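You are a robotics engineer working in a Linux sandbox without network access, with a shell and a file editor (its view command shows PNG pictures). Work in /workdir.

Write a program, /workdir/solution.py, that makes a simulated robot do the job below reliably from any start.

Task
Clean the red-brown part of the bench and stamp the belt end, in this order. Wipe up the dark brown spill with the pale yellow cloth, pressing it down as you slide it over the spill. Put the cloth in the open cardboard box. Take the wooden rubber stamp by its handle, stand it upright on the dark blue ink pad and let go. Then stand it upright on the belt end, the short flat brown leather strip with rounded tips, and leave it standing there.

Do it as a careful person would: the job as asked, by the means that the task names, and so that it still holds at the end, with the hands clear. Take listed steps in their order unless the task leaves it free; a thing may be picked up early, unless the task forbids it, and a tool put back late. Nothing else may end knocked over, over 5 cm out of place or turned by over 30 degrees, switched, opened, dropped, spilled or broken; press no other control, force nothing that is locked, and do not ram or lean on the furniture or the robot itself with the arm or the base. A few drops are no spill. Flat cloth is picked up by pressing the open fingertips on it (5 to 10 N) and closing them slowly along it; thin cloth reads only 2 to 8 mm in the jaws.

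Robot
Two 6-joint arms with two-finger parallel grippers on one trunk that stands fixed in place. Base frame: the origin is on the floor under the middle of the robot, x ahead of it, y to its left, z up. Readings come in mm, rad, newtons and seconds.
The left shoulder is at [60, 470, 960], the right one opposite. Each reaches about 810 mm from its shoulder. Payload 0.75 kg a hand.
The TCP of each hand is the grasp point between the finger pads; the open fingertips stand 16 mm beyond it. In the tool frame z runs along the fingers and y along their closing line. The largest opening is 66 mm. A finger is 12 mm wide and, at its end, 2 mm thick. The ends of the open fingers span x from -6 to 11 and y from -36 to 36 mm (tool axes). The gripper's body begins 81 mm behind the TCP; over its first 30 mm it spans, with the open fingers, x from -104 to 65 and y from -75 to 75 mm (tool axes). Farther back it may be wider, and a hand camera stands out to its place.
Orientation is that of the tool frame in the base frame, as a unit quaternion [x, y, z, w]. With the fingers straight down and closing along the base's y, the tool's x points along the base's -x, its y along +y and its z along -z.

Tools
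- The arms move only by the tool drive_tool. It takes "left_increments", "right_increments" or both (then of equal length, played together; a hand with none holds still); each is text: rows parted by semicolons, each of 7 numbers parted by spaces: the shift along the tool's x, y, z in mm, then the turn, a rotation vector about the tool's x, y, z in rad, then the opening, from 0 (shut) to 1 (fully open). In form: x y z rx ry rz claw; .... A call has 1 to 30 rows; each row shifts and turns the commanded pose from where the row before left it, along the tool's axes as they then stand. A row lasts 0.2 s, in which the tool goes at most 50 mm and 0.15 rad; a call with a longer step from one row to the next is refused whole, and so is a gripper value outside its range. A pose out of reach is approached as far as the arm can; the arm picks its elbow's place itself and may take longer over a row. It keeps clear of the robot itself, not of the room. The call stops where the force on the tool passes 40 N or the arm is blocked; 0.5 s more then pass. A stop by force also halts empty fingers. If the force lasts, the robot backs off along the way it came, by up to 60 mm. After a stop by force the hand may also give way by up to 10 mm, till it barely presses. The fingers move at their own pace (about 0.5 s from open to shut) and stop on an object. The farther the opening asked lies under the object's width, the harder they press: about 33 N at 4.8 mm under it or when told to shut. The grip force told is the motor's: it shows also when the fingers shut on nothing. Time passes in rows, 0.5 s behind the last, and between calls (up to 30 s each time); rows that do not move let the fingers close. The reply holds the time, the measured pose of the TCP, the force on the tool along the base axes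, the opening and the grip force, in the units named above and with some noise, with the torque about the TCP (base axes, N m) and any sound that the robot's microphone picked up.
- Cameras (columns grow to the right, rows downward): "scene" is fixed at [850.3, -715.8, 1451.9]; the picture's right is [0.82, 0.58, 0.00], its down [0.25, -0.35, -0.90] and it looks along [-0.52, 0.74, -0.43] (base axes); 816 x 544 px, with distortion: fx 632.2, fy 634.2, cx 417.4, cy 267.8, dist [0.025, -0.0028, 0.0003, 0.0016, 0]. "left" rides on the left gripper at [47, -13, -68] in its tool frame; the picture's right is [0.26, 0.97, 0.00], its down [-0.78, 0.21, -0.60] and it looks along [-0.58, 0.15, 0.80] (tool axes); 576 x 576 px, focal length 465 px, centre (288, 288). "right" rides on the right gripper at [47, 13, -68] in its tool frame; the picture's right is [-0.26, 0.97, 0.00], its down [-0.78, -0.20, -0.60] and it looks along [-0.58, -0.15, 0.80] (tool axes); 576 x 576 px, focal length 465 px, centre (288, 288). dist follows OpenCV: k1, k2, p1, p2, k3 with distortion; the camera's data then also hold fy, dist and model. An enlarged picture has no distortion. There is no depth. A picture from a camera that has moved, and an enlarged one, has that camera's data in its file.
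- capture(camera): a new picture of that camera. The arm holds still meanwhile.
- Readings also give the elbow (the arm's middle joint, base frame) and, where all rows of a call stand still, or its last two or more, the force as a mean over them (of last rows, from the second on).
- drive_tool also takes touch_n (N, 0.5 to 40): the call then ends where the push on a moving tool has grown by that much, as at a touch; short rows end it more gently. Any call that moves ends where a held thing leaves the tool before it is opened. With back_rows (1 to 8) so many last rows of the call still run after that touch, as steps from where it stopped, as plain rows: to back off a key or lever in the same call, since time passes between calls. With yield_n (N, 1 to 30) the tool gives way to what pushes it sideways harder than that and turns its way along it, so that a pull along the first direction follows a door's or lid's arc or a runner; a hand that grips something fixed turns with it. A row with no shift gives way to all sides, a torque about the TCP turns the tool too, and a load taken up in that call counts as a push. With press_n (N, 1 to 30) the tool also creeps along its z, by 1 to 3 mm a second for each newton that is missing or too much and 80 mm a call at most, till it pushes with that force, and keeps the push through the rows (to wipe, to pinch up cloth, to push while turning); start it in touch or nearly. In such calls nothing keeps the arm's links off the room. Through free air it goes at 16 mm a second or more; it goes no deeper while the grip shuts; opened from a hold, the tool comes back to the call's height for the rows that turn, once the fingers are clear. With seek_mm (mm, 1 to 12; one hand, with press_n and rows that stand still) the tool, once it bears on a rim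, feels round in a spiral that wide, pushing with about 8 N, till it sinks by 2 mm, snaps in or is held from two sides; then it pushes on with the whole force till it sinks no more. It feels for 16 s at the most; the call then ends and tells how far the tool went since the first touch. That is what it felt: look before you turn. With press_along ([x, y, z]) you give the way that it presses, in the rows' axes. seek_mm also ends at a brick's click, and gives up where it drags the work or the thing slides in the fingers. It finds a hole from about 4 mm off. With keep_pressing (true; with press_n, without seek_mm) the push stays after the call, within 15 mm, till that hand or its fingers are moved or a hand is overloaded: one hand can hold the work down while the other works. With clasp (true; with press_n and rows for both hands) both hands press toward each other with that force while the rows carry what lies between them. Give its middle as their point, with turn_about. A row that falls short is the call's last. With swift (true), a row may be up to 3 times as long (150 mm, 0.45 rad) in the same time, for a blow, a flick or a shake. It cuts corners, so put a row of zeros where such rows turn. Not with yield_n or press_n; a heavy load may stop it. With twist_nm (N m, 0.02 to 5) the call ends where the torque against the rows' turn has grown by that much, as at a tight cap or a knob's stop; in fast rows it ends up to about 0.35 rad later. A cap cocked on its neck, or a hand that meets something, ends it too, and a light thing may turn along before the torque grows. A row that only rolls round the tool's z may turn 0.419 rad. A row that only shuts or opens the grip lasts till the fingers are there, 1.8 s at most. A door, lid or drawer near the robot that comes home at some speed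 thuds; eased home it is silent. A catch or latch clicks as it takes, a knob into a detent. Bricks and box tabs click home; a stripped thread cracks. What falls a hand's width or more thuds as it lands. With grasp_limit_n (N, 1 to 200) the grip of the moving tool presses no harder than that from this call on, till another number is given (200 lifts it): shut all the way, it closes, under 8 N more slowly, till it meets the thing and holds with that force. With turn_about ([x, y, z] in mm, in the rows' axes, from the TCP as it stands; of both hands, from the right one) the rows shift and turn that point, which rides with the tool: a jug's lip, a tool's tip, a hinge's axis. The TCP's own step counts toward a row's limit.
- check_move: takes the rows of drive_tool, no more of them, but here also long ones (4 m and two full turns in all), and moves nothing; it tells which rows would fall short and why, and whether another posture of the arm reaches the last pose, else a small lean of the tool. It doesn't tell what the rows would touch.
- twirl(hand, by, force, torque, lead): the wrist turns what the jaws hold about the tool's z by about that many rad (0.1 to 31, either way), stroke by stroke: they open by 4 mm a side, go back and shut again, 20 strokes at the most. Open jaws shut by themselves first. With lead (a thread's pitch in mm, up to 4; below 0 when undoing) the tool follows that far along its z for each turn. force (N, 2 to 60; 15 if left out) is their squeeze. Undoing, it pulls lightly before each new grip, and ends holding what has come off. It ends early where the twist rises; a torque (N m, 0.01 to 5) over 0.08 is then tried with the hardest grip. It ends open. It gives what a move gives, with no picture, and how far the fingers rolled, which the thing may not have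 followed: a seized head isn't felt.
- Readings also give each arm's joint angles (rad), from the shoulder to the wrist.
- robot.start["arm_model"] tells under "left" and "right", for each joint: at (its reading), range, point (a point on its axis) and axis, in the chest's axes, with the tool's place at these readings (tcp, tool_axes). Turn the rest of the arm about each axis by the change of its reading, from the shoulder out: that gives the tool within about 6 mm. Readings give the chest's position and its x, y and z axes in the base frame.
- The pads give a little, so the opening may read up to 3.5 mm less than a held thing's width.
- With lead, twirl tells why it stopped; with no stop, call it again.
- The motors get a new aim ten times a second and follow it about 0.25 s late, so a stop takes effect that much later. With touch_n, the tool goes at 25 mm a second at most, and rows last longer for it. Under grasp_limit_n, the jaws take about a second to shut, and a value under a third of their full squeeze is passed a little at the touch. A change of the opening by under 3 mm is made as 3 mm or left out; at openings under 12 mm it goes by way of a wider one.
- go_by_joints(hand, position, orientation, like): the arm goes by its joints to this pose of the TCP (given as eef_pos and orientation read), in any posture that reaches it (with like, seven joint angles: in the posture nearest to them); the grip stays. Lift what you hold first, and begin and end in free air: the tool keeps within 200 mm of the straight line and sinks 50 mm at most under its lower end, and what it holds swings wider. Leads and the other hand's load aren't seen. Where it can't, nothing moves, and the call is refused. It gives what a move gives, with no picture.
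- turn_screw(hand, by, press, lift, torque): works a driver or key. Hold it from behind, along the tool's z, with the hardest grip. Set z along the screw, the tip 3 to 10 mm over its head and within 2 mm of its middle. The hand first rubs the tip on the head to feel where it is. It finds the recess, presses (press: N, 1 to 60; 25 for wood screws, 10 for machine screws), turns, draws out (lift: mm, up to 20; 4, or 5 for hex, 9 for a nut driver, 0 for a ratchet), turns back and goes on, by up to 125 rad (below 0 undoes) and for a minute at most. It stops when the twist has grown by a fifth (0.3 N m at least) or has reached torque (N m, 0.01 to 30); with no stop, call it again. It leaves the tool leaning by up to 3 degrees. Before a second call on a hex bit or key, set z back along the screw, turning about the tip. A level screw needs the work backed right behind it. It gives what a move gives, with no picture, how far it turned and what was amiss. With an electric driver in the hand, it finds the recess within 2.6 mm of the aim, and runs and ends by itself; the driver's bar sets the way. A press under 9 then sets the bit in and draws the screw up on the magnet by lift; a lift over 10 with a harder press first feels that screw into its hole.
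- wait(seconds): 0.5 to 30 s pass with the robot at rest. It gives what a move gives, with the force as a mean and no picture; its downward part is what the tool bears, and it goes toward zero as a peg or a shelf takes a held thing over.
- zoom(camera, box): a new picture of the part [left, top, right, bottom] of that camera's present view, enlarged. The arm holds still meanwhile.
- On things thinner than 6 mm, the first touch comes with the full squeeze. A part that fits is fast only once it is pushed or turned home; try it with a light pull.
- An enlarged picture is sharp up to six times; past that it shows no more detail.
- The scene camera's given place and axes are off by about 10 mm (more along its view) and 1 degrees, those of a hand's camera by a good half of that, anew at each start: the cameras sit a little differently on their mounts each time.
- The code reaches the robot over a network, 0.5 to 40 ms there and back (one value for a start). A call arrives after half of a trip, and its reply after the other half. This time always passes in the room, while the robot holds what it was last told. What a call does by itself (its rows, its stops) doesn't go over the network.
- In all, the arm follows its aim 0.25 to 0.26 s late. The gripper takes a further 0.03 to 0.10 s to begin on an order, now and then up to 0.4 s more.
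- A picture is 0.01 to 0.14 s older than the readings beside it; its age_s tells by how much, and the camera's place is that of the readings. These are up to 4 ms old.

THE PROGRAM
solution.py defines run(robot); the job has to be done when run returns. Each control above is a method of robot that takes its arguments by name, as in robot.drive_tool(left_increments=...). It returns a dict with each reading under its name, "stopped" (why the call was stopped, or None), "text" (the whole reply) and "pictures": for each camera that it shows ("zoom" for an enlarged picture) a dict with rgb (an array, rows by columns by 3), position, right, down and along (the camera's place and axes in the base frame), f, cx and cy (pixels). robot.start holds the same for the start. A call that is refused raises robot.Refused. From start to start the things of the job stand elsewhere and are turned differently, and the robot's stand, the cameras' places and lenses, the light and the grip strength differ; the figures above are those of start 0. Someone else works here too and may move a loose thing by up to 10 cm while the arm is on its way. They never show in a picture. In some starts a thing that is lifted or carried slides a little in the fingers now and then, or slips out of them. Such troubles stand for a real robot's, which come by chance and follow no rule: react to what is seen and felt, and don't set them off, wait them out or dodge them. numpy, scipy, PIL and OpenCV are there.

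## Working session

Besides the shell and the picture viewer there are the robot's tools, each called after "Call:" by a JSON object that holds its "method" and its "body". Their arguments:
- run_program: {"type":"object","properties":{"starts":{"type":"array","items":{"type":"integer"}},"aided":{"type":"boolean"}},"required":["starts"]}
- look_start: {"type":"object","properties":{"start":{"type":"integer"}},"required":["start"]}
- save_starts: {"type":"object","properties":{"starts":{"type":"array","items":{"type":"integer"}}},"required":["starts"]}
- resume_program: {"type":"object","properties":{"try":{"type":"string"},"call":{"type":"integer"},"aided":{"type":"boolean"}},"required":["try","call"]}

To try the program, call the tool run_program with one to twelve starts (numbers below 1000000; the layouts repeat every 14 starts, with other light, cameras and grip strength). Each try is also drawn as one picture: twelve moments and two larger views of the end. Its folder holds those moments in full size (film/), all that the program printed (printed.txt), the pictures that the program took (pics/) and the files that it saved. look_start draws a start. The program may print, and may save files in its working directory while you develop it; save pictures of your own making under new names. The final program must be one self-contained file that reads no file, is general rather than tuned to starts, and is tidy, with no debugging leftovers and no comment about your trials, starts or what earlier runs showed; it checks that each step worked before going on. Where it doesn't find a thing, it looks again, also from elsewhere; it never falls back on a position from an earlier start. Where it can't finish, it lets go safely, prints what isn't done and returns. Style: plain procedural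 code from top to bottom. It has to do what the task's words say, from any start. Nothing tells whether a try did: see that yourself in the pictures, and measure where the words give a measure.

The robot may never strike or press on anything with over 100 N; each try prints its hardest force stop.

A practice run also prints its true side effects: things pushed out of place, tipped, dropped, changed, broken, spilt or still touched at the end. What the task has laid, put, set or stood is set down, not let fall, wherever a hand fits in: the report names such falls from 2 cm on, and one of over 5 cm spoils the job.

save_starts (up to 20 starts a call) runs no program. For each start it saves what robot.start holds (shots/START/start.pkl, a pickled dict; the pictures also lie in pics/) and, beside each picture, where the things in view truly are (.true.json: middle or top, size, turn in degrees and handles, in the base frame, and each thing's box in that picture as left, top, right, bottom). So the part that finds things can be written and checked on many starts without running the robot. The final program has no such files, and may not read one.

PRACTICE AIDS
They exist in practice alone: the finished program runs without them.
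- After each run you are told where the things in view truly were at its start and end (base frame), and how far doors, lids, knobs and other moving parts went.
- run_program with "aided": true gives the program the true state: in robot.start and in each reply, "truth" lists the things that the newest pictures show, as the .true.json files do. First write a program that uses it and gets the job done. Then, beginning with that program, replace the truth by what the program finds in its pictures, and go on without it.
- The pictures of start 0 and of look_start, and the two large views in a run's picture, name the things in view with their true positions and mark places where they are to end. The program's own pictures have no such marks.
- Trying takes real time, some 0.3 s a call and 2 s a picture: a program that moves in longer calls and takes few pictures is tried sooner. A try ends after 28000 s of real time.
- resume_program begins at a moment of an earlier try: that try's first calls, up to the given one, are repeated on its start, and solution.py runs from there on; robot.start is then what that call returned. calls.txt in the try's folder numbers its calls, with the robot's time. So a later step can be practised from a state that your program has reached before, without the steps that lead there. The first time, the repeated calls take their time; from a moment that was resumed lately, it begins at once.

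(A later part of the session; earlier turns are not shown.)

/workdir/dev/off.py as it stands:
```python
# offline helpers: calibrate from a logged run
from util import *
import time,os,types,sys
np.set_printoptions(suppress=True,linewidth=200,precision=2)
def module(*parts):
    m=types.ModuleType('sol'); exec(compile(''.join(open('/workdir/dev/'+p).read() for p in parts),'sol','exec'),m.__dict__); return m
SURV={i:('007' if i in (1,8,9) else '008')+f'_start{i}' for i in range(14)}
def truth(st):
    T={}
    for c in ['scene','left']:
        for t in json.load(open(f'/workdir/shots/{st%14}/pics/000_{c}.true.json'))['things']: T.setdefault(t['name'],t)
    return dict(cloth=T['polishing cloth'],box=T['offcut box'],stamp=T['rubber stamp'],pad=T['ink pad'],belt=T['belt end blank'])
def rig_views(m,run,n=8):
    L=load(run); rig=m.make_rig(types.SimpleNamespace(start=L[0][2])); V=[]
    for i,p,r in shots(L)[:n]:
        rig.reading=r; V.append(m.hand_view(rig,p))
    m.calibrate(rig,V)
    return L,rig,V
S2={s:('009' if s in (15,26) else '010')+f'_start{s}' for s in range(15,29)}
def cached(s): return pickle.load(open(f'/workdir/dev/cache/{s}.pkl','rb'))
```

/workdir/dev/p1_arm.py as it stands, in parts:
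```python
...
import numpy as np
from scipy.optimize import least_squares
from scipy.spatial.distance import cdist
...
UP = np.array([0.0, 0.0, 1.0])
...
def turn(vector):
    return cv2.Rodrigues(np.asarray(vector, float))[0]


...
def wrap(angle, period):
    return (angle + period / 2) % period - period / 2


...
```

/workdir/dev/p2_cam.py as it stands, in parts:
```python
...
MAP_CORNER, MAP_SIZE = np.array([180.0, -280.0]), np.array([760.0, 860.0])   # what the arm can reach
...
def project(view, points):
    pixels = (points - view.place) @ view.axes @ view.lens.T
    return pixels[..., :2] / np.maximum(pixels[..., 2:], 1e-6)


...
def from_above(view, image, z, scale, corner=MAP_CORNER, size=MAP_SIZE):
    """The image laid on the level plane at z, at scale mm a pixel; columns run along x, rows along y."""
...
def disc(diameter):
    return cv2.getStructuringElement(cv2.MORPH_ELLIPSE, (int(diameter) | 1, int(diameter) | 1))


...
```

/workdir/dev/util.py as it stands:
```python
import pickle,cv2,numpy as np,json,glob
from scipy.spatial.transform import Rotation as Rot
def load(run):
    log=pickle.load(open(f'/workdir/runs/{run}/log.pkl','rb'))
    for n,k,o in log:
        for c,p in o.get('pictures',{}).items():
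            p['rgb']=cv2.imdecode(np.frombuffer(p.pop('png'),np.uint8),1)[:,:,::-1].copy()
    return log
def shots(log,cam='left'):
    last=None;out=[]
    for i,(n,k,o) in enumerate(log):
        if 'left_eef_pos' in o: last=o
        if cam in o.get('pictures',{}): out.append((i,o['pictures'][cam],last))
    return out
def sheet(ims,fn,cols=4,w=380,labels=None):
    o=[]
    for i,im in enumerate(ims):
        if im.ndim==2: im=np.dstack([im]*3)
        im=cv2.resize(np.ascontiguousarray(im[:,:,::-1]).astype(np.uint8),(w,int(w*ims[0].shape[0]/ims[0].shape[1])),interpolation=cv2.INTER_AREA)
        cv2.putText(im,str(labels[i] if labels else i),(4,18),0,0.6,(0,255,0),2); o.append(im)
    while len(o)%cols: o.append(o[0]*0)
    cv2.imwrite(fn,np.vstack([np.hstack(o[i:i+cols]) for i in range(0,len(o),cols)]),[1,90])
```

View /workdir/dev/a.jpg

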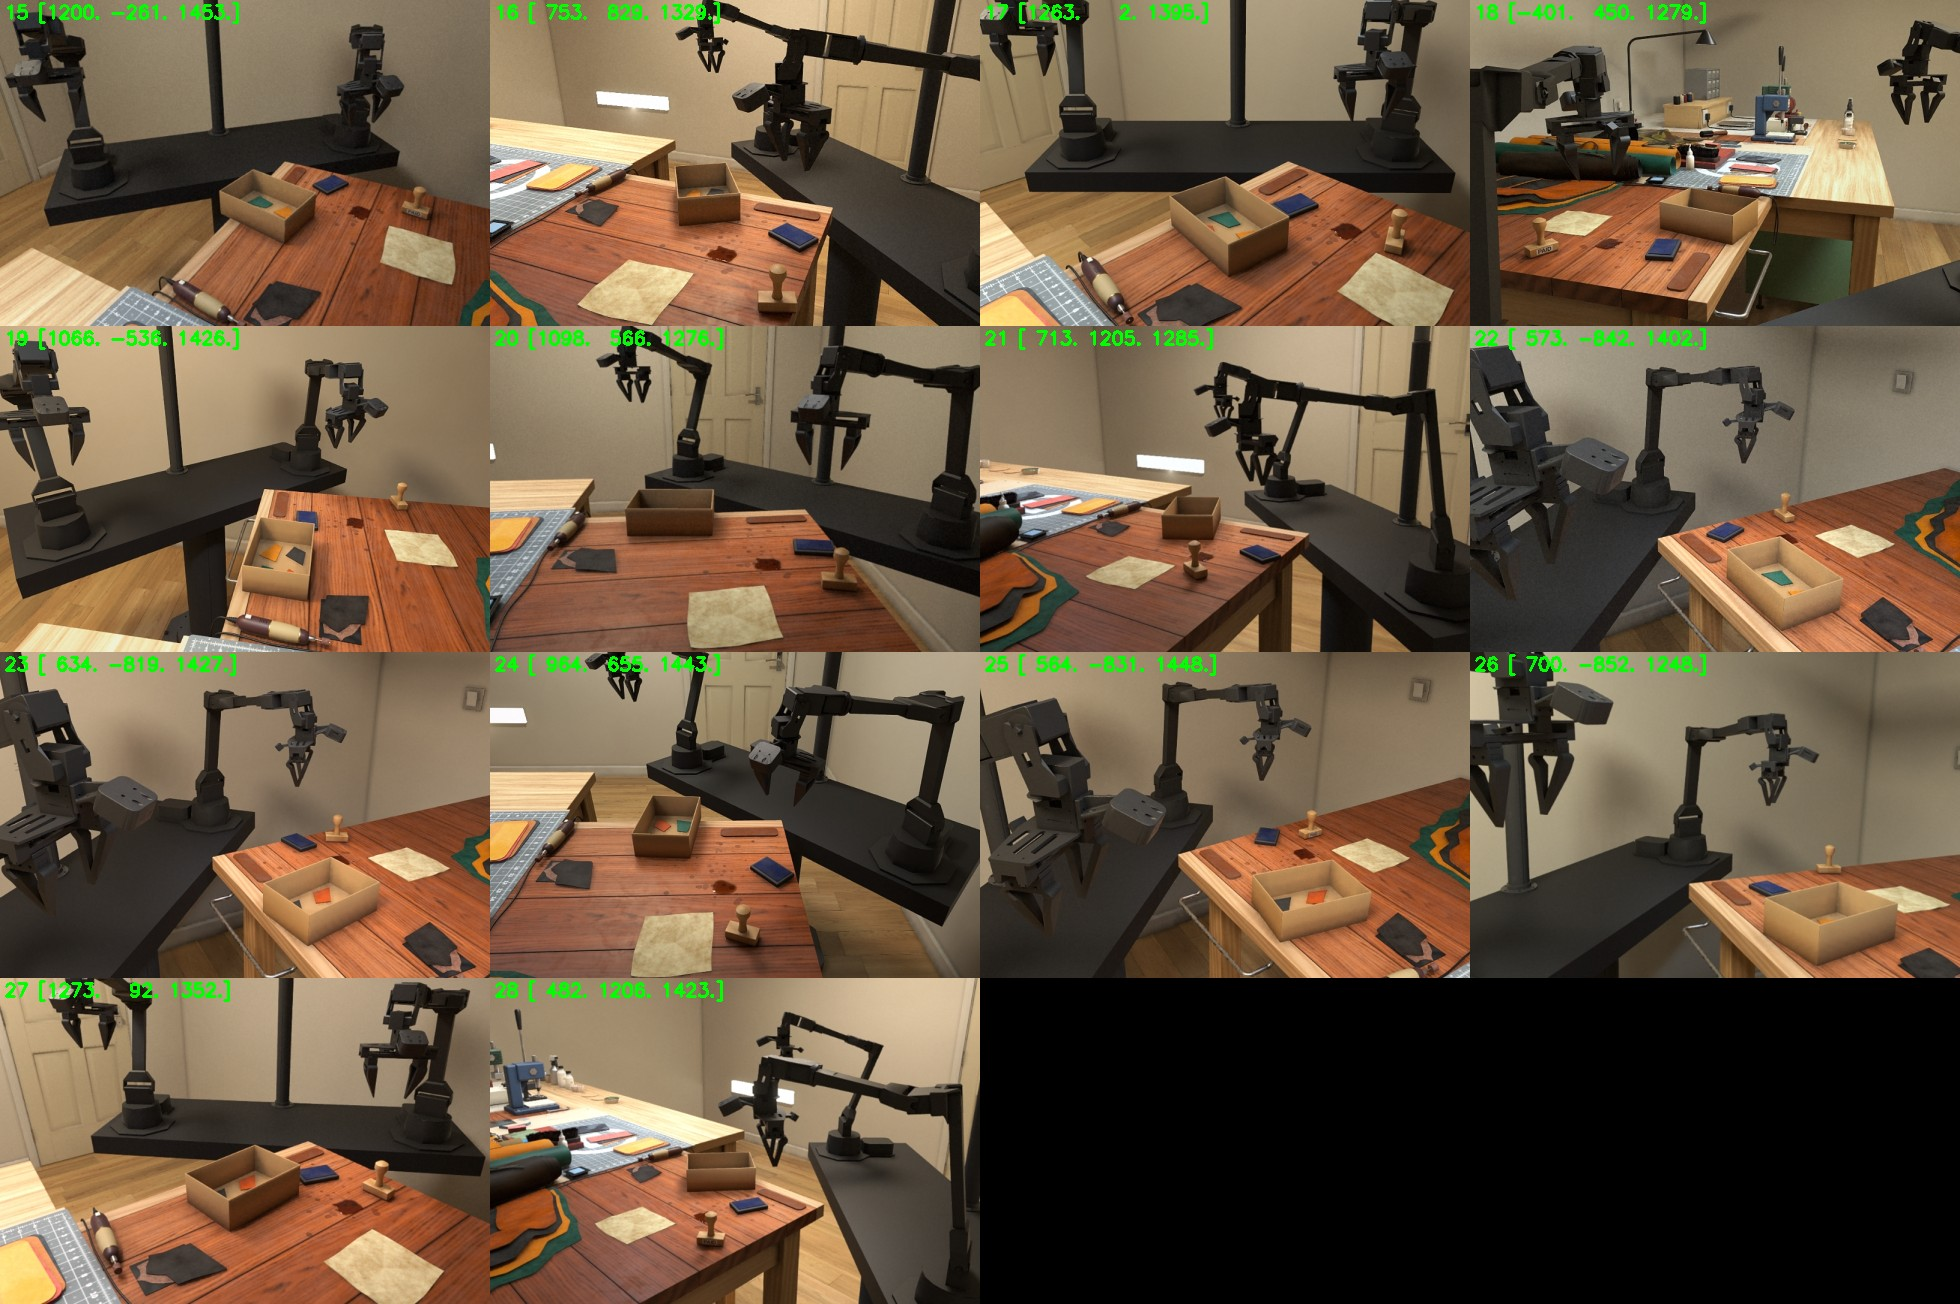

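```bash
cd /workdir/dev; cat > p3_see.py <<'E'
# ---------------------------------------------------------------- finding the things

def plate(length, width, z, rounding=1.0):
    """Points round a level rectangle with rounded corners."""
    angles = np.radians(np.add.outer([0, 90, 180, 270], np.linspace(0, 90, 5)))
    centres = np.array([[1, 1], [-1, 1], [-1, -1], [1, -1]]) * [length / 2 - rounding, width / 2 - rounding]
    points = (centres[:, None] + rounding * np.dstack([np.cos(angles), np.sin(angles)])).reshape(-1, 2)
    return np.c_[points, np.full(len(points), z)]


def turned_piece(*profile):
    return np.vstack([plate(2 * radius, 2 * radius, z, radius) for z, radius in profile])


# Each thing's size, its colour, the face by which it is searched for, and the convex parts that it is fitted by.
SHAPES = {
    "box": SimpleNamespace(size=(200, 140, 70), colour="tan", face=plate(198, 138, 70), parts=[plate(198, 138, 70)]),
    "pad": SimpleNamespace(size=(90, 60, 14), colour="blue", face=plate(80, 50, 14), parts=[plate(80, 50, 14)]),
    "belt": SimpleNamespace(size=(160, 38, 4), colour="smooth", face=plate(160, 38, 4, 15),
                            parts=[plate(160, 38, 4, 15)]),
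    "stamp": SimpleNamespace(size=(62, 30, 78), colour="tan", face=plate(62, 30, 19), parts=[
        np.vstack([plate(62, 30, 4, 2), plate(62, 30, 19, 2)]), turned_piece((19, 8), (34, 6.5)),
        turned_piece((34, 6.5), (50, 8)), turned_piece((50, 8), (62, 14), (72, 13), (78, 4))]),
}


def ramp(value, low, high):
    return np.clip((value - low) / (high - low), 0, 1).astype(np.float32)


def describe(view):
    """Adds maps of edges and colours to the view. Colours are told by their hue against that of the wood."""
    rgb = cv2.GaussianBlur(view.rgb.astype(np.float32), (0, 0), 1.0)
    red, green, blue = rgb.transpose(2, 0, 1)
    chroma = rgb.max(axis=2) - rgb.min(axis=2)
    hue = np.degrees(np.arctan2(1.732 * (green - blue), 2 * red - green - blue))
    reddish = (hue > 5) & (hue < 26) & (chroma > 45)
    wood_hue, wood_red = (np.median(hue[reddish]), np.median(red[reddish])) if reddish.sum() > 2000 else (18, 180)
    view.hue, view.bright = hue - wood_hue, red / wood_red
    channels = np.dstack([np.log(rgb + 20), np.clip(view.hue, -15, 30) * ramp(chroma, 10, 40) / 25])
    slope = (cv2.Sobel(channels, -1, 1, 0) + 1j * cv2.Sobel(channels, -1, 0, 1)) / 8
    energy = (np.abs(slope) ** 2).sum(axis=2)
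    view.edges = ((slope ** 2).sum(axis=2) / (energy + 0.03 ** 2)).astype(np.complex64)
    view.colours = {
        "blue": ramp(blue / (red + 5), 1.0, 1.3) * ramp(blue, 20, 35),
        "tan": ramp(view.hue, 3, 8) * ramp(view.hue, 30, 22) * ramp(chroma, 15, 30),
        "smooth": ramp(np.hypot(*(cv2.GaussianBlur(part, (0, 0), 2) for part in (view.edges.real, view.edges.imag))),
                       0.15, 0.04) * ramp(np.abs(view.hue), 9, 5) * ramp(chroma, 20, 35),
        "yellow": ramp(view.hue, 15, 22) * ramp(view.hue, 60, 50) * ramp(chroma, 10, 20)}
    black = (view.bright < 0.42) & (chroma < 0.2 * wood_red) & (view.colours["blue"] < 0.3)
    _, labels = cv2.connectedComponents(cv2.morphologyEx(black.astype(np.uint8), cv2.MORPH_OPEN, disc(21)))
    fingers = np.isin(labels, labels[:, [0, -1]]) & (labels > 0)
    view.clear = 1 - cv2.dilate(fingers.astype(np.float32), disc(9))
    return view


def merged(views, layers, z, scale=2):
    """The mean of the views' layers on the level plane at z, and how many views see each place."""
    total = sum(from_above(view, np.dstack([*maps, np.ones_like(view.clear)]) * view.clear[..., None], z, 1.0)
                for view, maps in zip(views, layers))
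    total = cv2.blur(total, (scale | 1, scale | 1))[::scale, ::scale]
    return total[..., :-1] / np.maximum(total[..., -1:], 1), total[..., -1]


def level_edges(view):
    """The view's edges with their directions as they run on a level plane."""
    rows, columns = np.indices(view.edges.shape)
    across = np.exp(0.5j * np.angle(view.edges))
    lines = np.dstack([across.real, across.imag, -across.real * columns - across.imag * rows])
    normals = lines @ view.lens @ view.axes.T
    return np.abs(view.edges) * np.exp(2j * np.arctan2(normals[..., 1], normals[..., 0]))


def round_hull(pixels, points, step):
    """Evenly spaced points round the convex hull of the pixels, and the outward directions there."""
    order = cv2.convexHull(pixels.astype(np.float32), returnPoints=False)[:, 0]
    order = np.r_[order, order[0]]
    sides = np.diff(pixels[order], axis=0) @ [1, 1j]
    ends = np.r_[0, np.cumsum(np.linalg.norm(np.diff(points[order], axis=0), axis=1))]
    stops = np.arange(step / 2, ends[-1], step)
    between = np.array([np.interp(stops, ends, coordinate) for coordinate in points[order].T]).T
    return between, (-1j * sides / np.abs(sides))[np.searchsorted(ends, stops) - 1], pixels[order].astype(np.float32)


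def balanced(outward):
    """Weights by which the short sides of an outline count as much as the long ones."""
    weights = 1 / (np.outer(outward, outward.conj()).real ** 8).sum(axis=1)
    return weights / weights.sum()


def likely_poses(rig, views, shape, count):
    """The poses on the bench at which the shape's face best matches the views' edges and colour."""
    z = rig.bench + shape.face[0, 2]
    layers = [(edges.real, edges.imag, view.colours[shape.colour]) for view in views for edges in [level_edges(view)]]
    maps = merged(views, np.float32(layers) if len({v.rgb.shape for v in views}) == 1 else layers, z)[0]
    maps = cv2.GaussianBlur(maps.astype(np.float32), (0, 0), 0.7)
    half = int(np.hypot(*shape.size[:2]) / 4) + 3
    best, best_yaw = np.full(maps.shape[:2], -9.0), np.zeros(maps.shape[:2])
    for yaw in np.arange(0, np.pi, 2.0 / half):
        face = (shape.face @ turn(UP * yaw).T)[:, :2] / 2 + half
        points, outward, hull = round_hull(face, face, 0.5)
        kernels = np.zeros((3, 2 * half + 1, 2 * half + 1), np.float32)
        for kernel, part in zip(kernels, ((outward ** 2).real, (outward ** 2).imag)):
            np.add.at(kernel, tuple(np.round(points).astype(int).T[::-1]), part * balanced(outward))
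        cv2.fillConvexPoly(kernels[2], np.round(hull).astype(np.int32), 0.25 / cv2.contourArea(hull))
        match = sum(cv2.filter2D(maps[..., k], -1, kernels[k], borderType=cv2.BORDER_CONSTANT) for k in range(3))
        best_yaw[match > best], best = yaw, np.maximum(match, best)
    poses = []
    for _ in range(count):
        row, column = np.unravel_index(best.argmax(), best.shape)
        poses.append((np.r_[MAP_CORNER + [2 * column, 2 * row], rig.bench], turn(UP * best_yaw[row, column]), best.max()))
        cv2.circle(best, (int(column), int(row)), 4, -9.0, -1)
    return poses


def evidence(view, shape, place, axes):
    """Points on the shape's outline in the view, their outward directions and weights, and how much the
    picture looks like that outline at each pixel's step along these directions."""
    parts = [place + part @ axes.T for part in shape.parts]
    hulls = [round_hull(project(view, part), part, sum(shape.size[:2]) / 50) for part in parts]
    points, outward = (np.concatenate(column) for column in list(zip(*hulls))[:2])
    pixels = project(view, points)
    shown = np.array([all(cv2.pointPolygonTest(hull, pixel, True) < 0.5 for _, _, hull in hulls)
                      for pixel in pixels.tolist()])
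    points, pixels, outward = points[shown], pixels[shown], outward[shown]
    line = (pixels @ [1, 1j])[:, None] + outward[:, None] * np.arange(-SEARCH - 3, SEARCH + 4)
    edges_real, edges_imag, colour, clear = (
        cv2.remap(layer, np.float32(line.real), np.float32(line.imag), cv2.INTER_LINEAR)
        for layer in (view.edges.real, view.edges.imag, view.colours[shape.colour], view.clear))
    match = ((edges_real + 1j * edges_imag) / outward[:, None] ** 2).real[:, 3:-3]
    match = 0.7 * match + 0.3 * (colour[:, :-6] - colour[:, 6:])
    return points, outward, balanced(outward) * (clear[:, SEARCH + 3] > 0.9), match * clear[:, 3:-3]


SEARCH = 40


def fit(views, shape, place, axes, spread):
    """Shifts and turns the shape, by about the spread, till its outline lies best on the views."""
    chance = np.random.default_rng(0)
    views = [view for view in views if ((place - view.place) @ view.axes)[2] > np.hypot(*shape.size[:2]) / 2]
    for scale in (1, 0.6, 0.35, 0.2, 0.1, 0.05):
        changes = chance.normal(size=(600, 6)) * spread * scale
        changes[0] = 0
        scores, seen = np.zeros(len(changes)), [0.0]
        middle = place + axes[:, 2] * shape.size[2] / 2
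        for view in views:
            points, outward, weights, match = evidence(view, shape, place, axes)
            moves = [*np.eye(3), *(np.cross(axis, points - middle) for axis in np.eye(3))]
            slopes = np.array([((project(view, points + 0.01 * move) - project(view, points)) @ [1, 1j] / outward).real
                               for move in moves]) / 0.01
            shifts = changes @ slopes
            match = gaussian_filter1d(match, 0.3 + 0.25 * shifts.std(), axis=1)
            steps = np.clip(np.round(shifts).astype(int) + SEARCH, 0, 2 * SEARCH)
            scores += match[np.arange(len(points)), steps] @ weights
            seen.append(weights.sum())
        change = changes[np.argsort(-scores)[:6]].mean(axis=0)
        place, axes = middle + change[:3] + turn(change[3:]) @ (place - middle), turn(change[3:]) @ axes
    return SimpleNamespace(place=place, axes=axes, score=scores.max() / max(sum(seen), 0.5), seen=max(seen))


E
sed -i 's/^from scipy.optimize import least_squares/from scipy.ndimage import gaussian_filter1d\nfrom scipy.optimize import least_squares/' p1_arm.py
cat >> off.py <<'E'
def draw(m,v,shape,place,axes,im=None,col=(0,255,0)):
    im=v.rgb.copy() if im is None else im
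    if ((place-v.place)@v.axes)[2]<30: return im
    P=m.evidence(v,shape,place,axes)[0]
    for q in m.project(v,P): 
        if abs(q).max()<3000: cv2.circle(im,(int(q[0]*16),int(q[1]*16)),14,col,-1,cv2.LINE_AA,4)
    return im
def yawof(axes): return np.degrees(np.arctan2(axes[1,0],axes[0,0]))
E
cat > t1.py <<'E'
from off import *
m=module('p1_arm.py','p2_cam.py','p3_see.py'); ims=[]
for s in map(int,sys.argv[1:]):
    rig,V,sc=cached(s); T=truth(s); t=time.time(); V=[m.describe(v) for v in V[:8]]; print(s,'describe %.1f'%(time.time()-t))
    I=[v.rgb.copy() for v in V]
    for n,sh in m.SHAPES.items():
        t=time.time(); C=m.likely_poses(rig,V,sh,3); t1=time.time()-t
        F=[m.fit(V,sh,p,a,np.array([2,2,0,0,0,4/sh.size[0]])) for p,a,_ in C]
        print('  %-5s'%n,'%.1f %.1f'%(t1,time.time()-t-t1),' | '.join('%s %5.1f c%.2f s%.2f v%.2f'%((f.place[:2]-T[n]['centre'][:2]).round(1),m.wrap(yawof(f.axes)-T[n]['yaw'],180),c[2],f.score,f.seen) for f,c in zip(F,C)))
        f=max(F,key=lambda f:f.score)
        for v,im in zip(V,I): draw(m,v,sh,f.place,f.axes,im)
    for v,im in zip(V,I): im[v.clear<.5]=(0,0,90)
    ims+=I
sheet(ims[:12],'a.jpg',4,490)
E
python t1.py 17 22
```

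```text
17 describe 0.5
  box   6.2 0.3 [7.3 7.2]   0.2 c1.05 s0.81 v1.00 | [7.3 7. ]   0.0 c0.78 s0.81 v1.00 | [7.4 7.1]  -0.5 c0.74 s0.78 v1.00
  pad   1.5 0.2 [5.3 4.1]   1.5 c0.98 s0.92 v1.00 | [5.1 4.1]   1.6 c0.71 s0.90 v1.00 | [381.8 222.9] -70.3 c0.63 s0.59 v1.00
  belt  2.3 0.2 [5.5 3.7]   0.7 c0.71 s0.58 v1.00 | [ 341.4 -307.1]  80.7 c0.50 s0.37 v1.00 | [ 376.6 -336.7]  87.2 c0.49 s0.46 v1.00
  stamp 0.8 0.6 [3.8 5.8]   0.6 c0.77 s0.70 v1.00 | [ 164.1 -508.2]  69.7 c0.65 s0.22 v1.00 | [ 163.8 -498.9]  45.3 c0.64 s0.13 v1.00
22 describe 0.4
  box   6.1 0.2 [-4.3 -1.8]  -0.6 c1.00 s0.75 v1.00 | [-4.4 -1.5]  -0.6 c0.74 s0.75 v1.00 | [-4.1 -1.7]  -0.6 c0.72 s0.75 v1.00
  pad   1.5 0.2 [-3.6 -1.3]   0.3 c0.90 s0.83 v1.00 | [-3.7 -1.2]   0.2 c0.66 s0.83 v1.00 | [449.1 127.9] -11.5 c0.62 s0.57 v1.00
  belt  2.3 0.2 [-3.4 -1.9]  -0.4 c0.71 s0.60 v1.00 | [-19.4  14.8]  -0.1 c0.47 s0.31 v1.00 | [ 457.8 -176.7]  14.3 c0.46 s0.31 v1.00
  stamp 0.9 0.6 [-1.3 -3.7]  -0.7 c0.78 s0.90 v1.00 | [  57.1 -378. ] -34.4 c0.66 s0.02 v1.00 | [ 323.3 -596.4]  12.5 c0.65 s0.13 v1.00
```

View /workdir/dev/a.jpg

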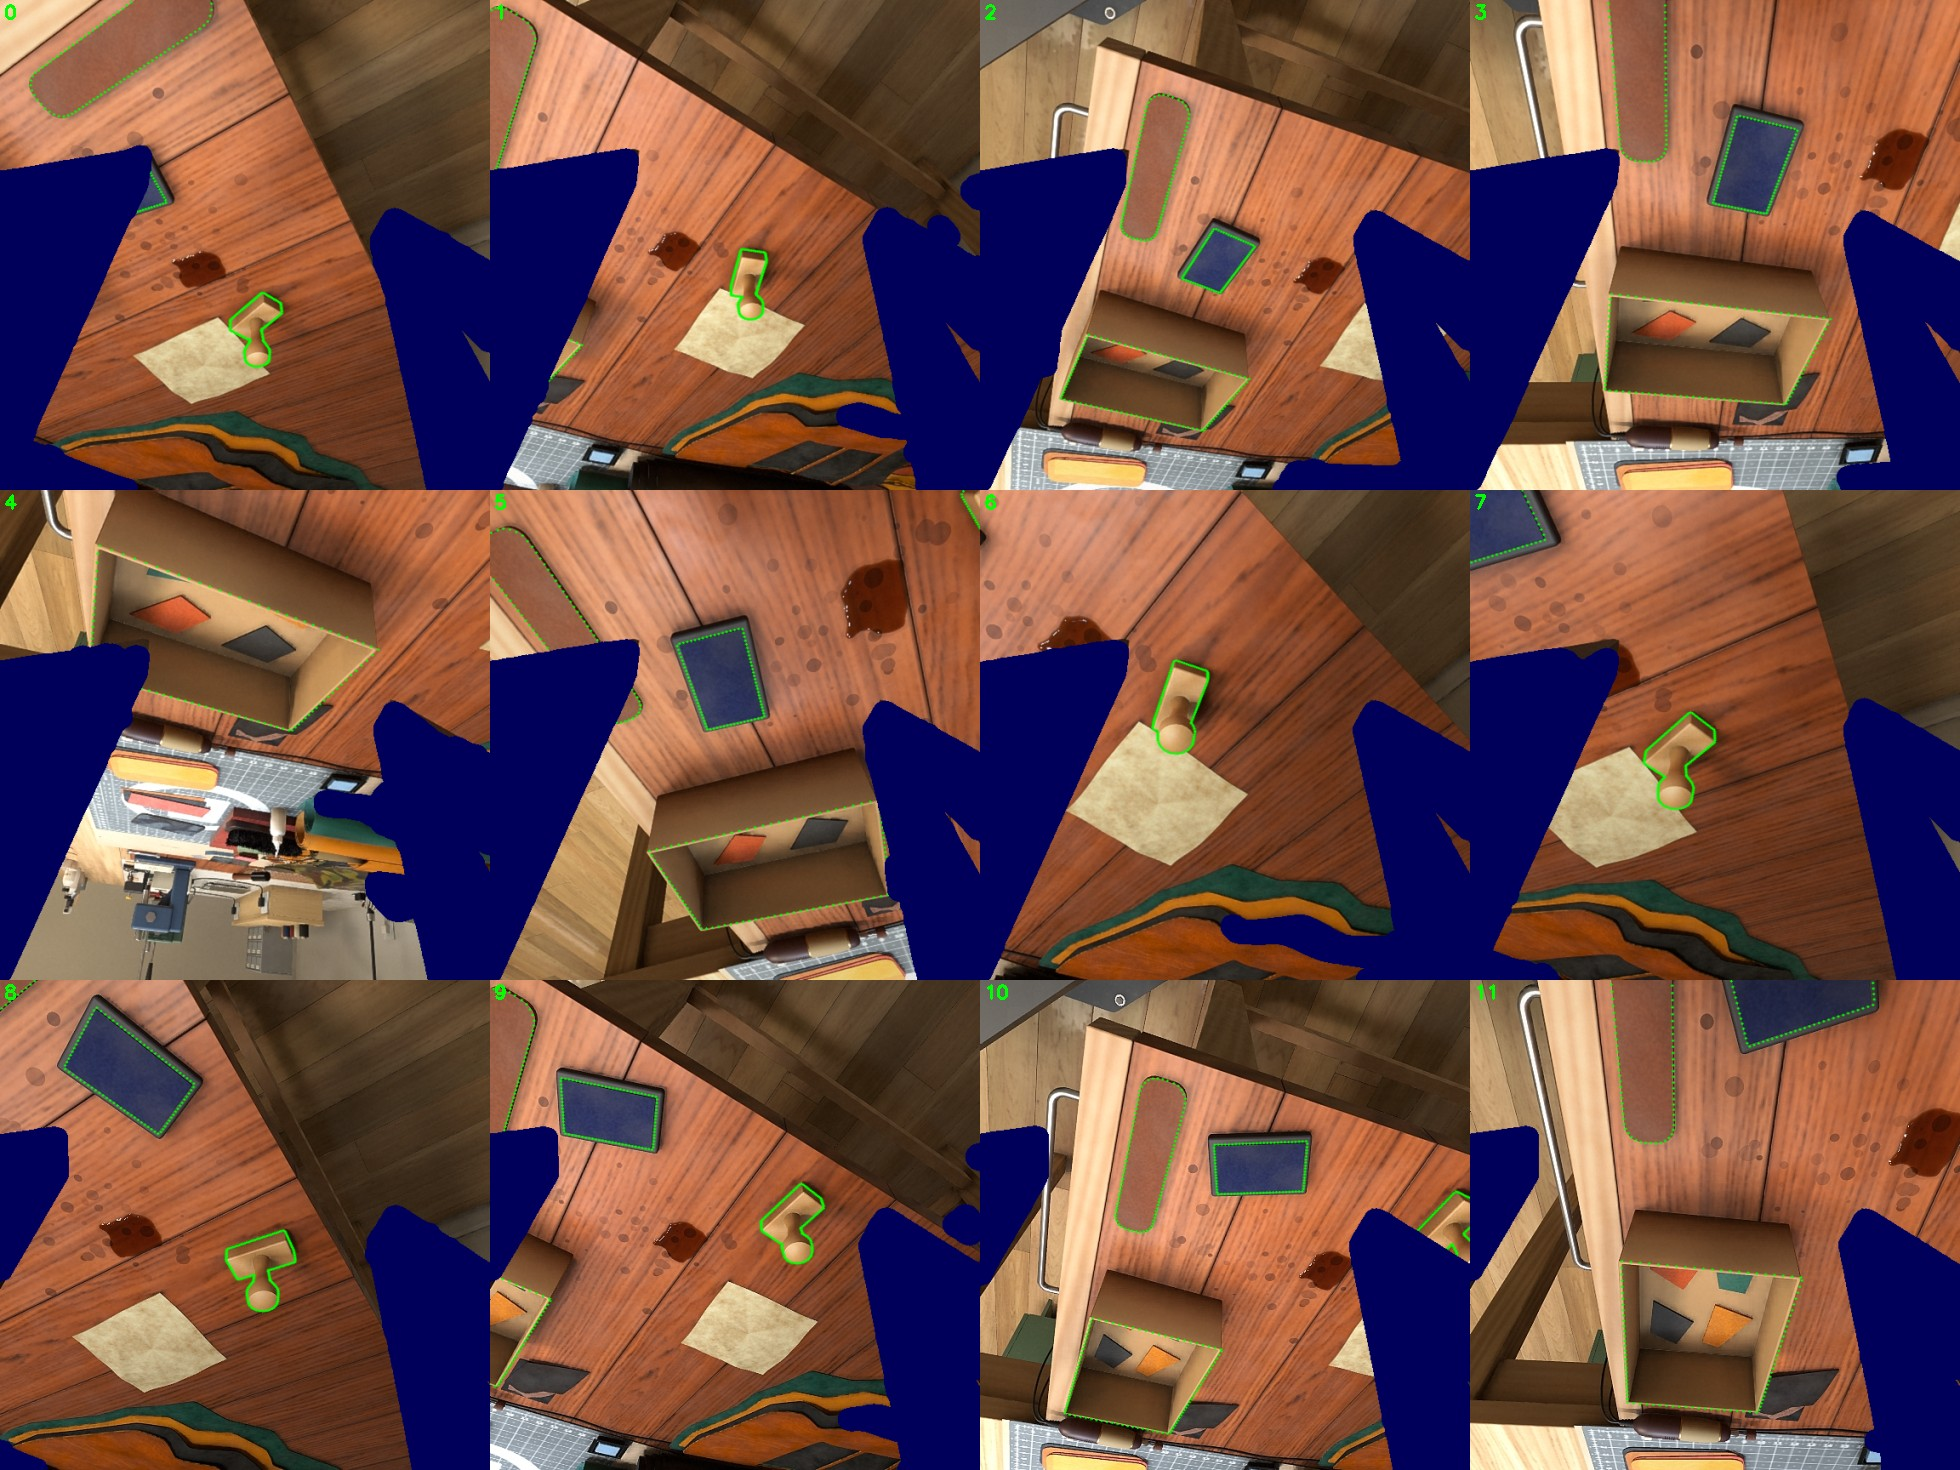

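```bash
cd /workdir/dev; cat > t2.py <<'E'
from off import *
import copy
m=module('p1_arm.py','p2_cam.py','p3_see.py'); NS=types.SimpleNamespace
D=[]
for s in (15,17,20,22,25,26):
    rig,V,sc=cached(s); T=truth(s); V=[m.describe(v) for v in V]; P={}
    for n in ('pad','belt','stamp'):
        p,a,_=m.likely_poses(rig,V[:8],m.SHAPES[n],1)[0]; P[n]=m.fit(V,m.SHAPES[n],p,a,np.array([2,2,0,0,0,.04]))
    D.append((V,P))
def score(n,parts):
    sh=copy.copy(m.SHAPES[n]); sh.parts=parts; tot=0;w=0
    for V,P in D:
        for v in V:
            if ((P[n].place-v.place)@v.axes)[2]<90: continue
            _,_,ww,mt=m.evidence(v,sh,P[n].place,P[n].axes); tot+=ww@(mt[:,39:42]@[.25,.5,.25]); w+=ww.sum()
    return tot/w
tp=m.turned_piece
mk={'pad':(lambda x:[m.plate(*x)],[80,50,14]),'belt':(lambda x:[m.plate(*x)],[160,38,4,15]),
 'stamp':(lambda x:[np.vstack([m.plate(x[0],x[1],x[2],2),m.plate(x[0],x[1],x[3],2)]),tp((19,x[4]),(34,x[5])),tp((34,x[5]),(50,x[6])),tp((50,x[6]),(x[7],x[8]),(x[9],x[10]),(x[11],4))],[62,30,4,19,8,6.5,8,62,14,72,13,78])}
for n,(f,x) in mk.items():
    x=np.array(x,float); b=score(n,f(x)); print(n,b)
    for st in (1,.5):
        for k in range(len(x)):
            for sg in (1,-1):
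                while True:
                    y=x.copy(); y[k]+=sg*st; c=score(n,f(y))
                    if c>b+1e-4: b,x=c,y
                    else: break
    print(x,b,flush=True)
E
time python t2.py
```

```text
Traceback (most recent call last):
  File "/workdir/dev/t2.py", line 8, in <module>
    p,a,_=m.likely_poses(rig,V[:8],m.SHAPES[n],1)[0]; P[n]=m.fit(V,m.SHAPES[n],p,a,np.array([2,2,0,0,0,.04]))
                                                           ~~~~~^^^^^^^^^^^^^^^^^^^^^^^^^^^^^^^^^^^^^^^^^^^^^
  File "sol", line 475, in fit
numpy._core._exceptions._ArrayMemoryError: Unable to allocate 4.96 GiB for an array with shape (666054535,) and data type int64

real	0m18.661s
user	0m18.632s
sys	0m0.488s
```

```bash
cd /workdir/dev; python - <<'E'
s=open('p3_see.py').read()
a=s.index("def likely_poses")
s=s[:a]+'''def likely_poses(rig, views, shape, count):
    """The poses on the bench at which the shape's face best matches the views' edges and colour."""
    layers = [(edges.real, edges.imag, view.colours[shape.colour]) for view in views for edges in [level_edges(view)]]
    maps = cv2.GaussianBlur(merged(views, layers, rig.bench + shape.face[0, 2])[0], (0, 0), 0.7)
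    half = int(np.hypot(*shape.size[:2]) / 4) + 3
    points, outward, hull = round_hull(shape.face[:, :2] / 2, shape.face[:, :2] / 2, 0.5)
    weights = balanced(outward)
    best, best_yaw = np.full(maps.shape[:2], -9.0), np.zeros(maps.shape[:2])
    for yaw in np.arange(0, np.pi, 2.5 / half):
        rotation, edges = turn(UP * yaw)[:2, :2], weights * (outward * np.exp(1j * yaw)) ** 2
        kernels = np.zeros((3, 2 * half + 1, 2 * half + 1), np.float32)
        for kernel, part in zip(kernels, (edges.real, edges.imag)):
            np.add.at(kernel, tuple(np.round(points @ rotation.T + half).astype(int).T[::-1]), part)
        cv2.fillConvexPoly(kernels[2], np.round(hull @ rotation.T + half).astype(np.int32), 0.3 / cv2.contourArea(hull))
        match = sum(cv2.filter2D(maps[..., k], -1, kernels[k], borderType=cv2.BORDER_CONSTANT) for k in range(3))
        best_yaw[match > best], best = yaw, np.maximum(match, best)
    best[~rig.worktop] = -9.0
    poses = []
    for _ in range(count):
        row, column = np.unravel_index(best.argmax(), best.shape)
        poses.append((np.r_[MAP_CORNER + [2 * column, 2 * row], rig.bench], turn(UP * best_yaw[row, column])))
        cv2.circle(best, (int(column), int(row)), 6, -9.0, -1)
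    return poses


def sample(layer, pixels):
    """The layer's values at pixels that are given as complex numbers."""
    return cv2.remap(layer, np.float32(pixels.real), np.float32(pixels.imag), cv2.INTER_LINEAR)


def evidence(view, shape, place, axes):
    """The points of the shape's outline that the view shows, their outward directions and weights, and how
    much the picture looks like that outline at each pixel's step along these directions."""
    parts = [place + part @ axes.T for part in shape.parts]
    if ((np.vstack(parts) - view.place) @ view.axes[:, 2]).min() < 20:
        return None
    hulls = [round_hull(project(view, part), part, sum(shape.size[:2]) / 50) for part in parts]
    points, outward = (np.concatenate(column) for column in list(zip(*hulls))[:2])
    pixels = project(view, points)
    outer = np.array([all(cv2.pointPolygonTest(hull, pixel, True) < 0.5 for _, _, hull in hulls)
                      for pixel in pixels.tolist()])
    points, outward = points[outer], outward[outer]
    lines = (pixels[outer] @ [1, 1j])[:, None] + outward[:, None] * np.arange(-SEARCH - 3, SEARCH + 4)
    edges = sample(view.edges.real, lines) + 1j * sample(view.edges.imag, lines)
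    colour, clear = sample(view.colours[shape.colour], lines), sample(view.clear, lines)[:, 3:-3]
    match = clear * (0.7 * (edges / outward[:, None] ** 2).real[:, 3:-3] + 0.3 * (colour[:, :-6] - colour[:, 6:]))
    shown = clear[:, SEARCH] > 0.9
    return (points[shown], outward[shown], balanced(outward)[shown], match[shown]) if shown.sum() > 5 else None


def share(views, colour, points):
    """How much of that colour the views show at the points."""
    seen = [(sample(view.colours[colour], pixels), sample(view.clear, pixels))
            for view in views for pixels in [(project(view, points) @ [1, 1j])[:, None]]]
    return sum((value * clear).sum() for value, clear in seen) / max(sum(clear.sum() for _, clear in seen), 1)


def fit(views, shape, place, axes, spread):
    """Shifts and turns the shape, by about the spread, till its outline lies best on the views."""
    chance = np.random.default_rng(0)
    for scale in (1, 0.6, 0.35, 0.2, 0.1, 0.05):
        changes = chance.normal(size=(600, 6)) * spread * scale
        changes[0] = 0
        scores, seen = np.zeros(len(changes)), [0.0]
        middle = place + axes[:, 2] * shape.size[2] / 2
        for view, found in [(view, evidence(view, shape, place, axes)) for view in views]:
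            if found:
                points, outward, weights, match = found
                moves = [*np.eye(3), *(np.cross(axis, points - middle) for axis in np.eye(3))]
                slopes = [(project(view, points + 0.01 * move) - project(view, points)) @ [1, 1j] for move in moves]
                shifts = changes @ (slopes / outward).real / 0.01
                match = gaussian_filter1d(match, 0.3 + min(0.25 * shifts.std(), 8), axis=1)
                steps = np.clip(np.round(shifts).astype(int) + SEARCH, 0, 2 * SEARCH)
                scores += match[np.arange(len(points)), steps] @ weights
                seen.append(weights.sum())
        change = changes[np.argsort(-scores, kind="stable")[:6]].mean(axis=0) if sum(seen) else np.zeros(6)
        place, axes = middle + change[:3] + turn(change[3:]) @ (place - middle), turn(change[3:]) @ axes
    inside = np.vstack([shape.face * [part, part, 1] for part in (0.3, 0.5, 0.7)])
    colour = share(views, shape.colour, place + inside @ axes.T)
    score = scores.max() / max(sum(seen), 0.5) * min(1.0, colour / 0.5)
    return SimpleNamespace(place=place, axes=axes, score=score, seen=max(seen), colour=colour)


def map_worktop(rig, views):
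    """Marks on the map where the red-brown part of the bench is."""
    wood = merged(views, [[ramp(np.abs(view.hue), 7, 5)] for view in views], rig.bench)[0][..., 0] > 0.7
    outlines = cv2.findContours(cv2.morphologyEx(wood.astype(np.uint8), cv2.MORPH_OPEN, disc(9)),
                                cv2.RETR_EXTERNAL, cv2.CHAIN_APPROX_SIMPLE)[0]
    hull = cv2.convexHull(max(outlines, key=cv2.contourArea))
    rig.worktop = cv2.dilate(cv2.fillConvexPoly(np.zeros(wood.shape, np.uint8), hull, 1), disc(15)) > 0


'''
s=s.replace("# Each thing's size,","SEARCH = 40                                 # pixels to both sides of an outline in which it is looked for\n\n# Each thing's size,")
s=s.replace("total = sum(from_above(view, np.dstack([*maps, np.ones_like(view.clear)]) * view.clear[..., None], z, 1.0)\n                for view, maps in zip(views, layers))",
"stacks = [np.float32(np.dstack([*maps, view.clear]) * view.clear[..., None]) for view, maps in zip(views, layers)]\n    total = sum(from_above(view, stack, z, 1.0) for view, stack in zip(views, stacks))")
open('p3_see.py','w').write(s)
s=open('off.py').read()
s=s.replace("    if ((place-v.place)@v.axes)[2]<30: return im\n    P=m.evidence(v,shape,place,axes)[0]","    P=m.evidence(v,shape,place,axes)\n    if not P: return im\n    P=P[0]")
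open('off.py','w').write(s)
s=open('t2.py').read()
s=s.replace("P={}","P={}; m.map_worktop(rig,V[:8])").replace("p,a,_=","p,a=").replace("""            if ((P[n].place-v.place)@v.axes)[2]<90: continue
            _,_,ww,mt=m.evidence(v,sh,P[n].place,P[n].axes);""","""            e=m.evidence(v,sh,P[n].place,P[n].axes)
            if not e: continue
            _,_,ww,mt=e;""")
open('t2.py','w').write(s)
E
time python t2.py
```

```text
pad 0.8085445525744801
[78.5 48.5 13. ] 0.8992699851285986
belt 0.5440419953160126
[159.5  38.    4.   13.5] 0.563479832683703
stamp 0.7260947212850377
[62.  30.   4.  19.   8.   6.5  8.  62.  14.  72.5 13.  81. ] 0.7338688865000229
real	0m35.740s
user	0m35.534s
sys	0m1.156s
```

```bash
cd /workdir/dev; sed -i 's/plate(80, 50, 14), parts=\[plate(80, 50, 14)\]/plate(78.5, 48.5, 13),\n                           parts=[plate(78.5, 48.5, 13)]/; s/plate(160, 38, 4, 15)/plate(160, 38, 4, 13.5)/g' p3_see.py
cat > t3.py <<'E'
from off import *
m=module('p1_arm.py','p2_cam.py','p3_see.py'); ims=[];lab=[]
for s in map(int,sys.argv[1:]):
    rig,V,sc=cached(s); V=[m.describe(v) for v in V[:8]]; m.map_worktop(rig,V)
    rgb,n=m.merged(V,[list(v.rgb.transpose(2,0,1)) for v in V[:]][:0] or [[v.rgb[...,0],v.rgb[...,1],v.rgb[...,2]] for v in V],rig.bench)
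    rgb=rgb[...,:3].astype(np.uint8).copy(); cv2.drawContours(rgb,cv2.findContours(rig.worktop.astype(np.uint8),0,1)[0],-1,(0,255,0),1)
    y=m.merged(V,[[v.colours['yellow']] for v in V],rig.bench)[0][...,0]
    def sp(v):
        g=cv2.GaussianBlur(v.rgb.astype(np.float32),(0,0),1)+5
        return np.log(g[...,1]/g[...,0])
    k=m.merged(V,[[sp(v)] for v in V],rig.bench)[0][...,0]
    ims+=[rgb,y*255,cv2.applyColorMap(np.clip((k+1.4)*200,0,255).astype(np.uint8),cv2.COLORMAP_TURBO)[:,:,::-1]]; lab+=[s]*3
sheet([i[::-1] for i in ims],'a.jpg',6,320,lab)
E
python t3.py 15 17 19 21 22 24 25 26 27 28
```

```text
(no output)
```

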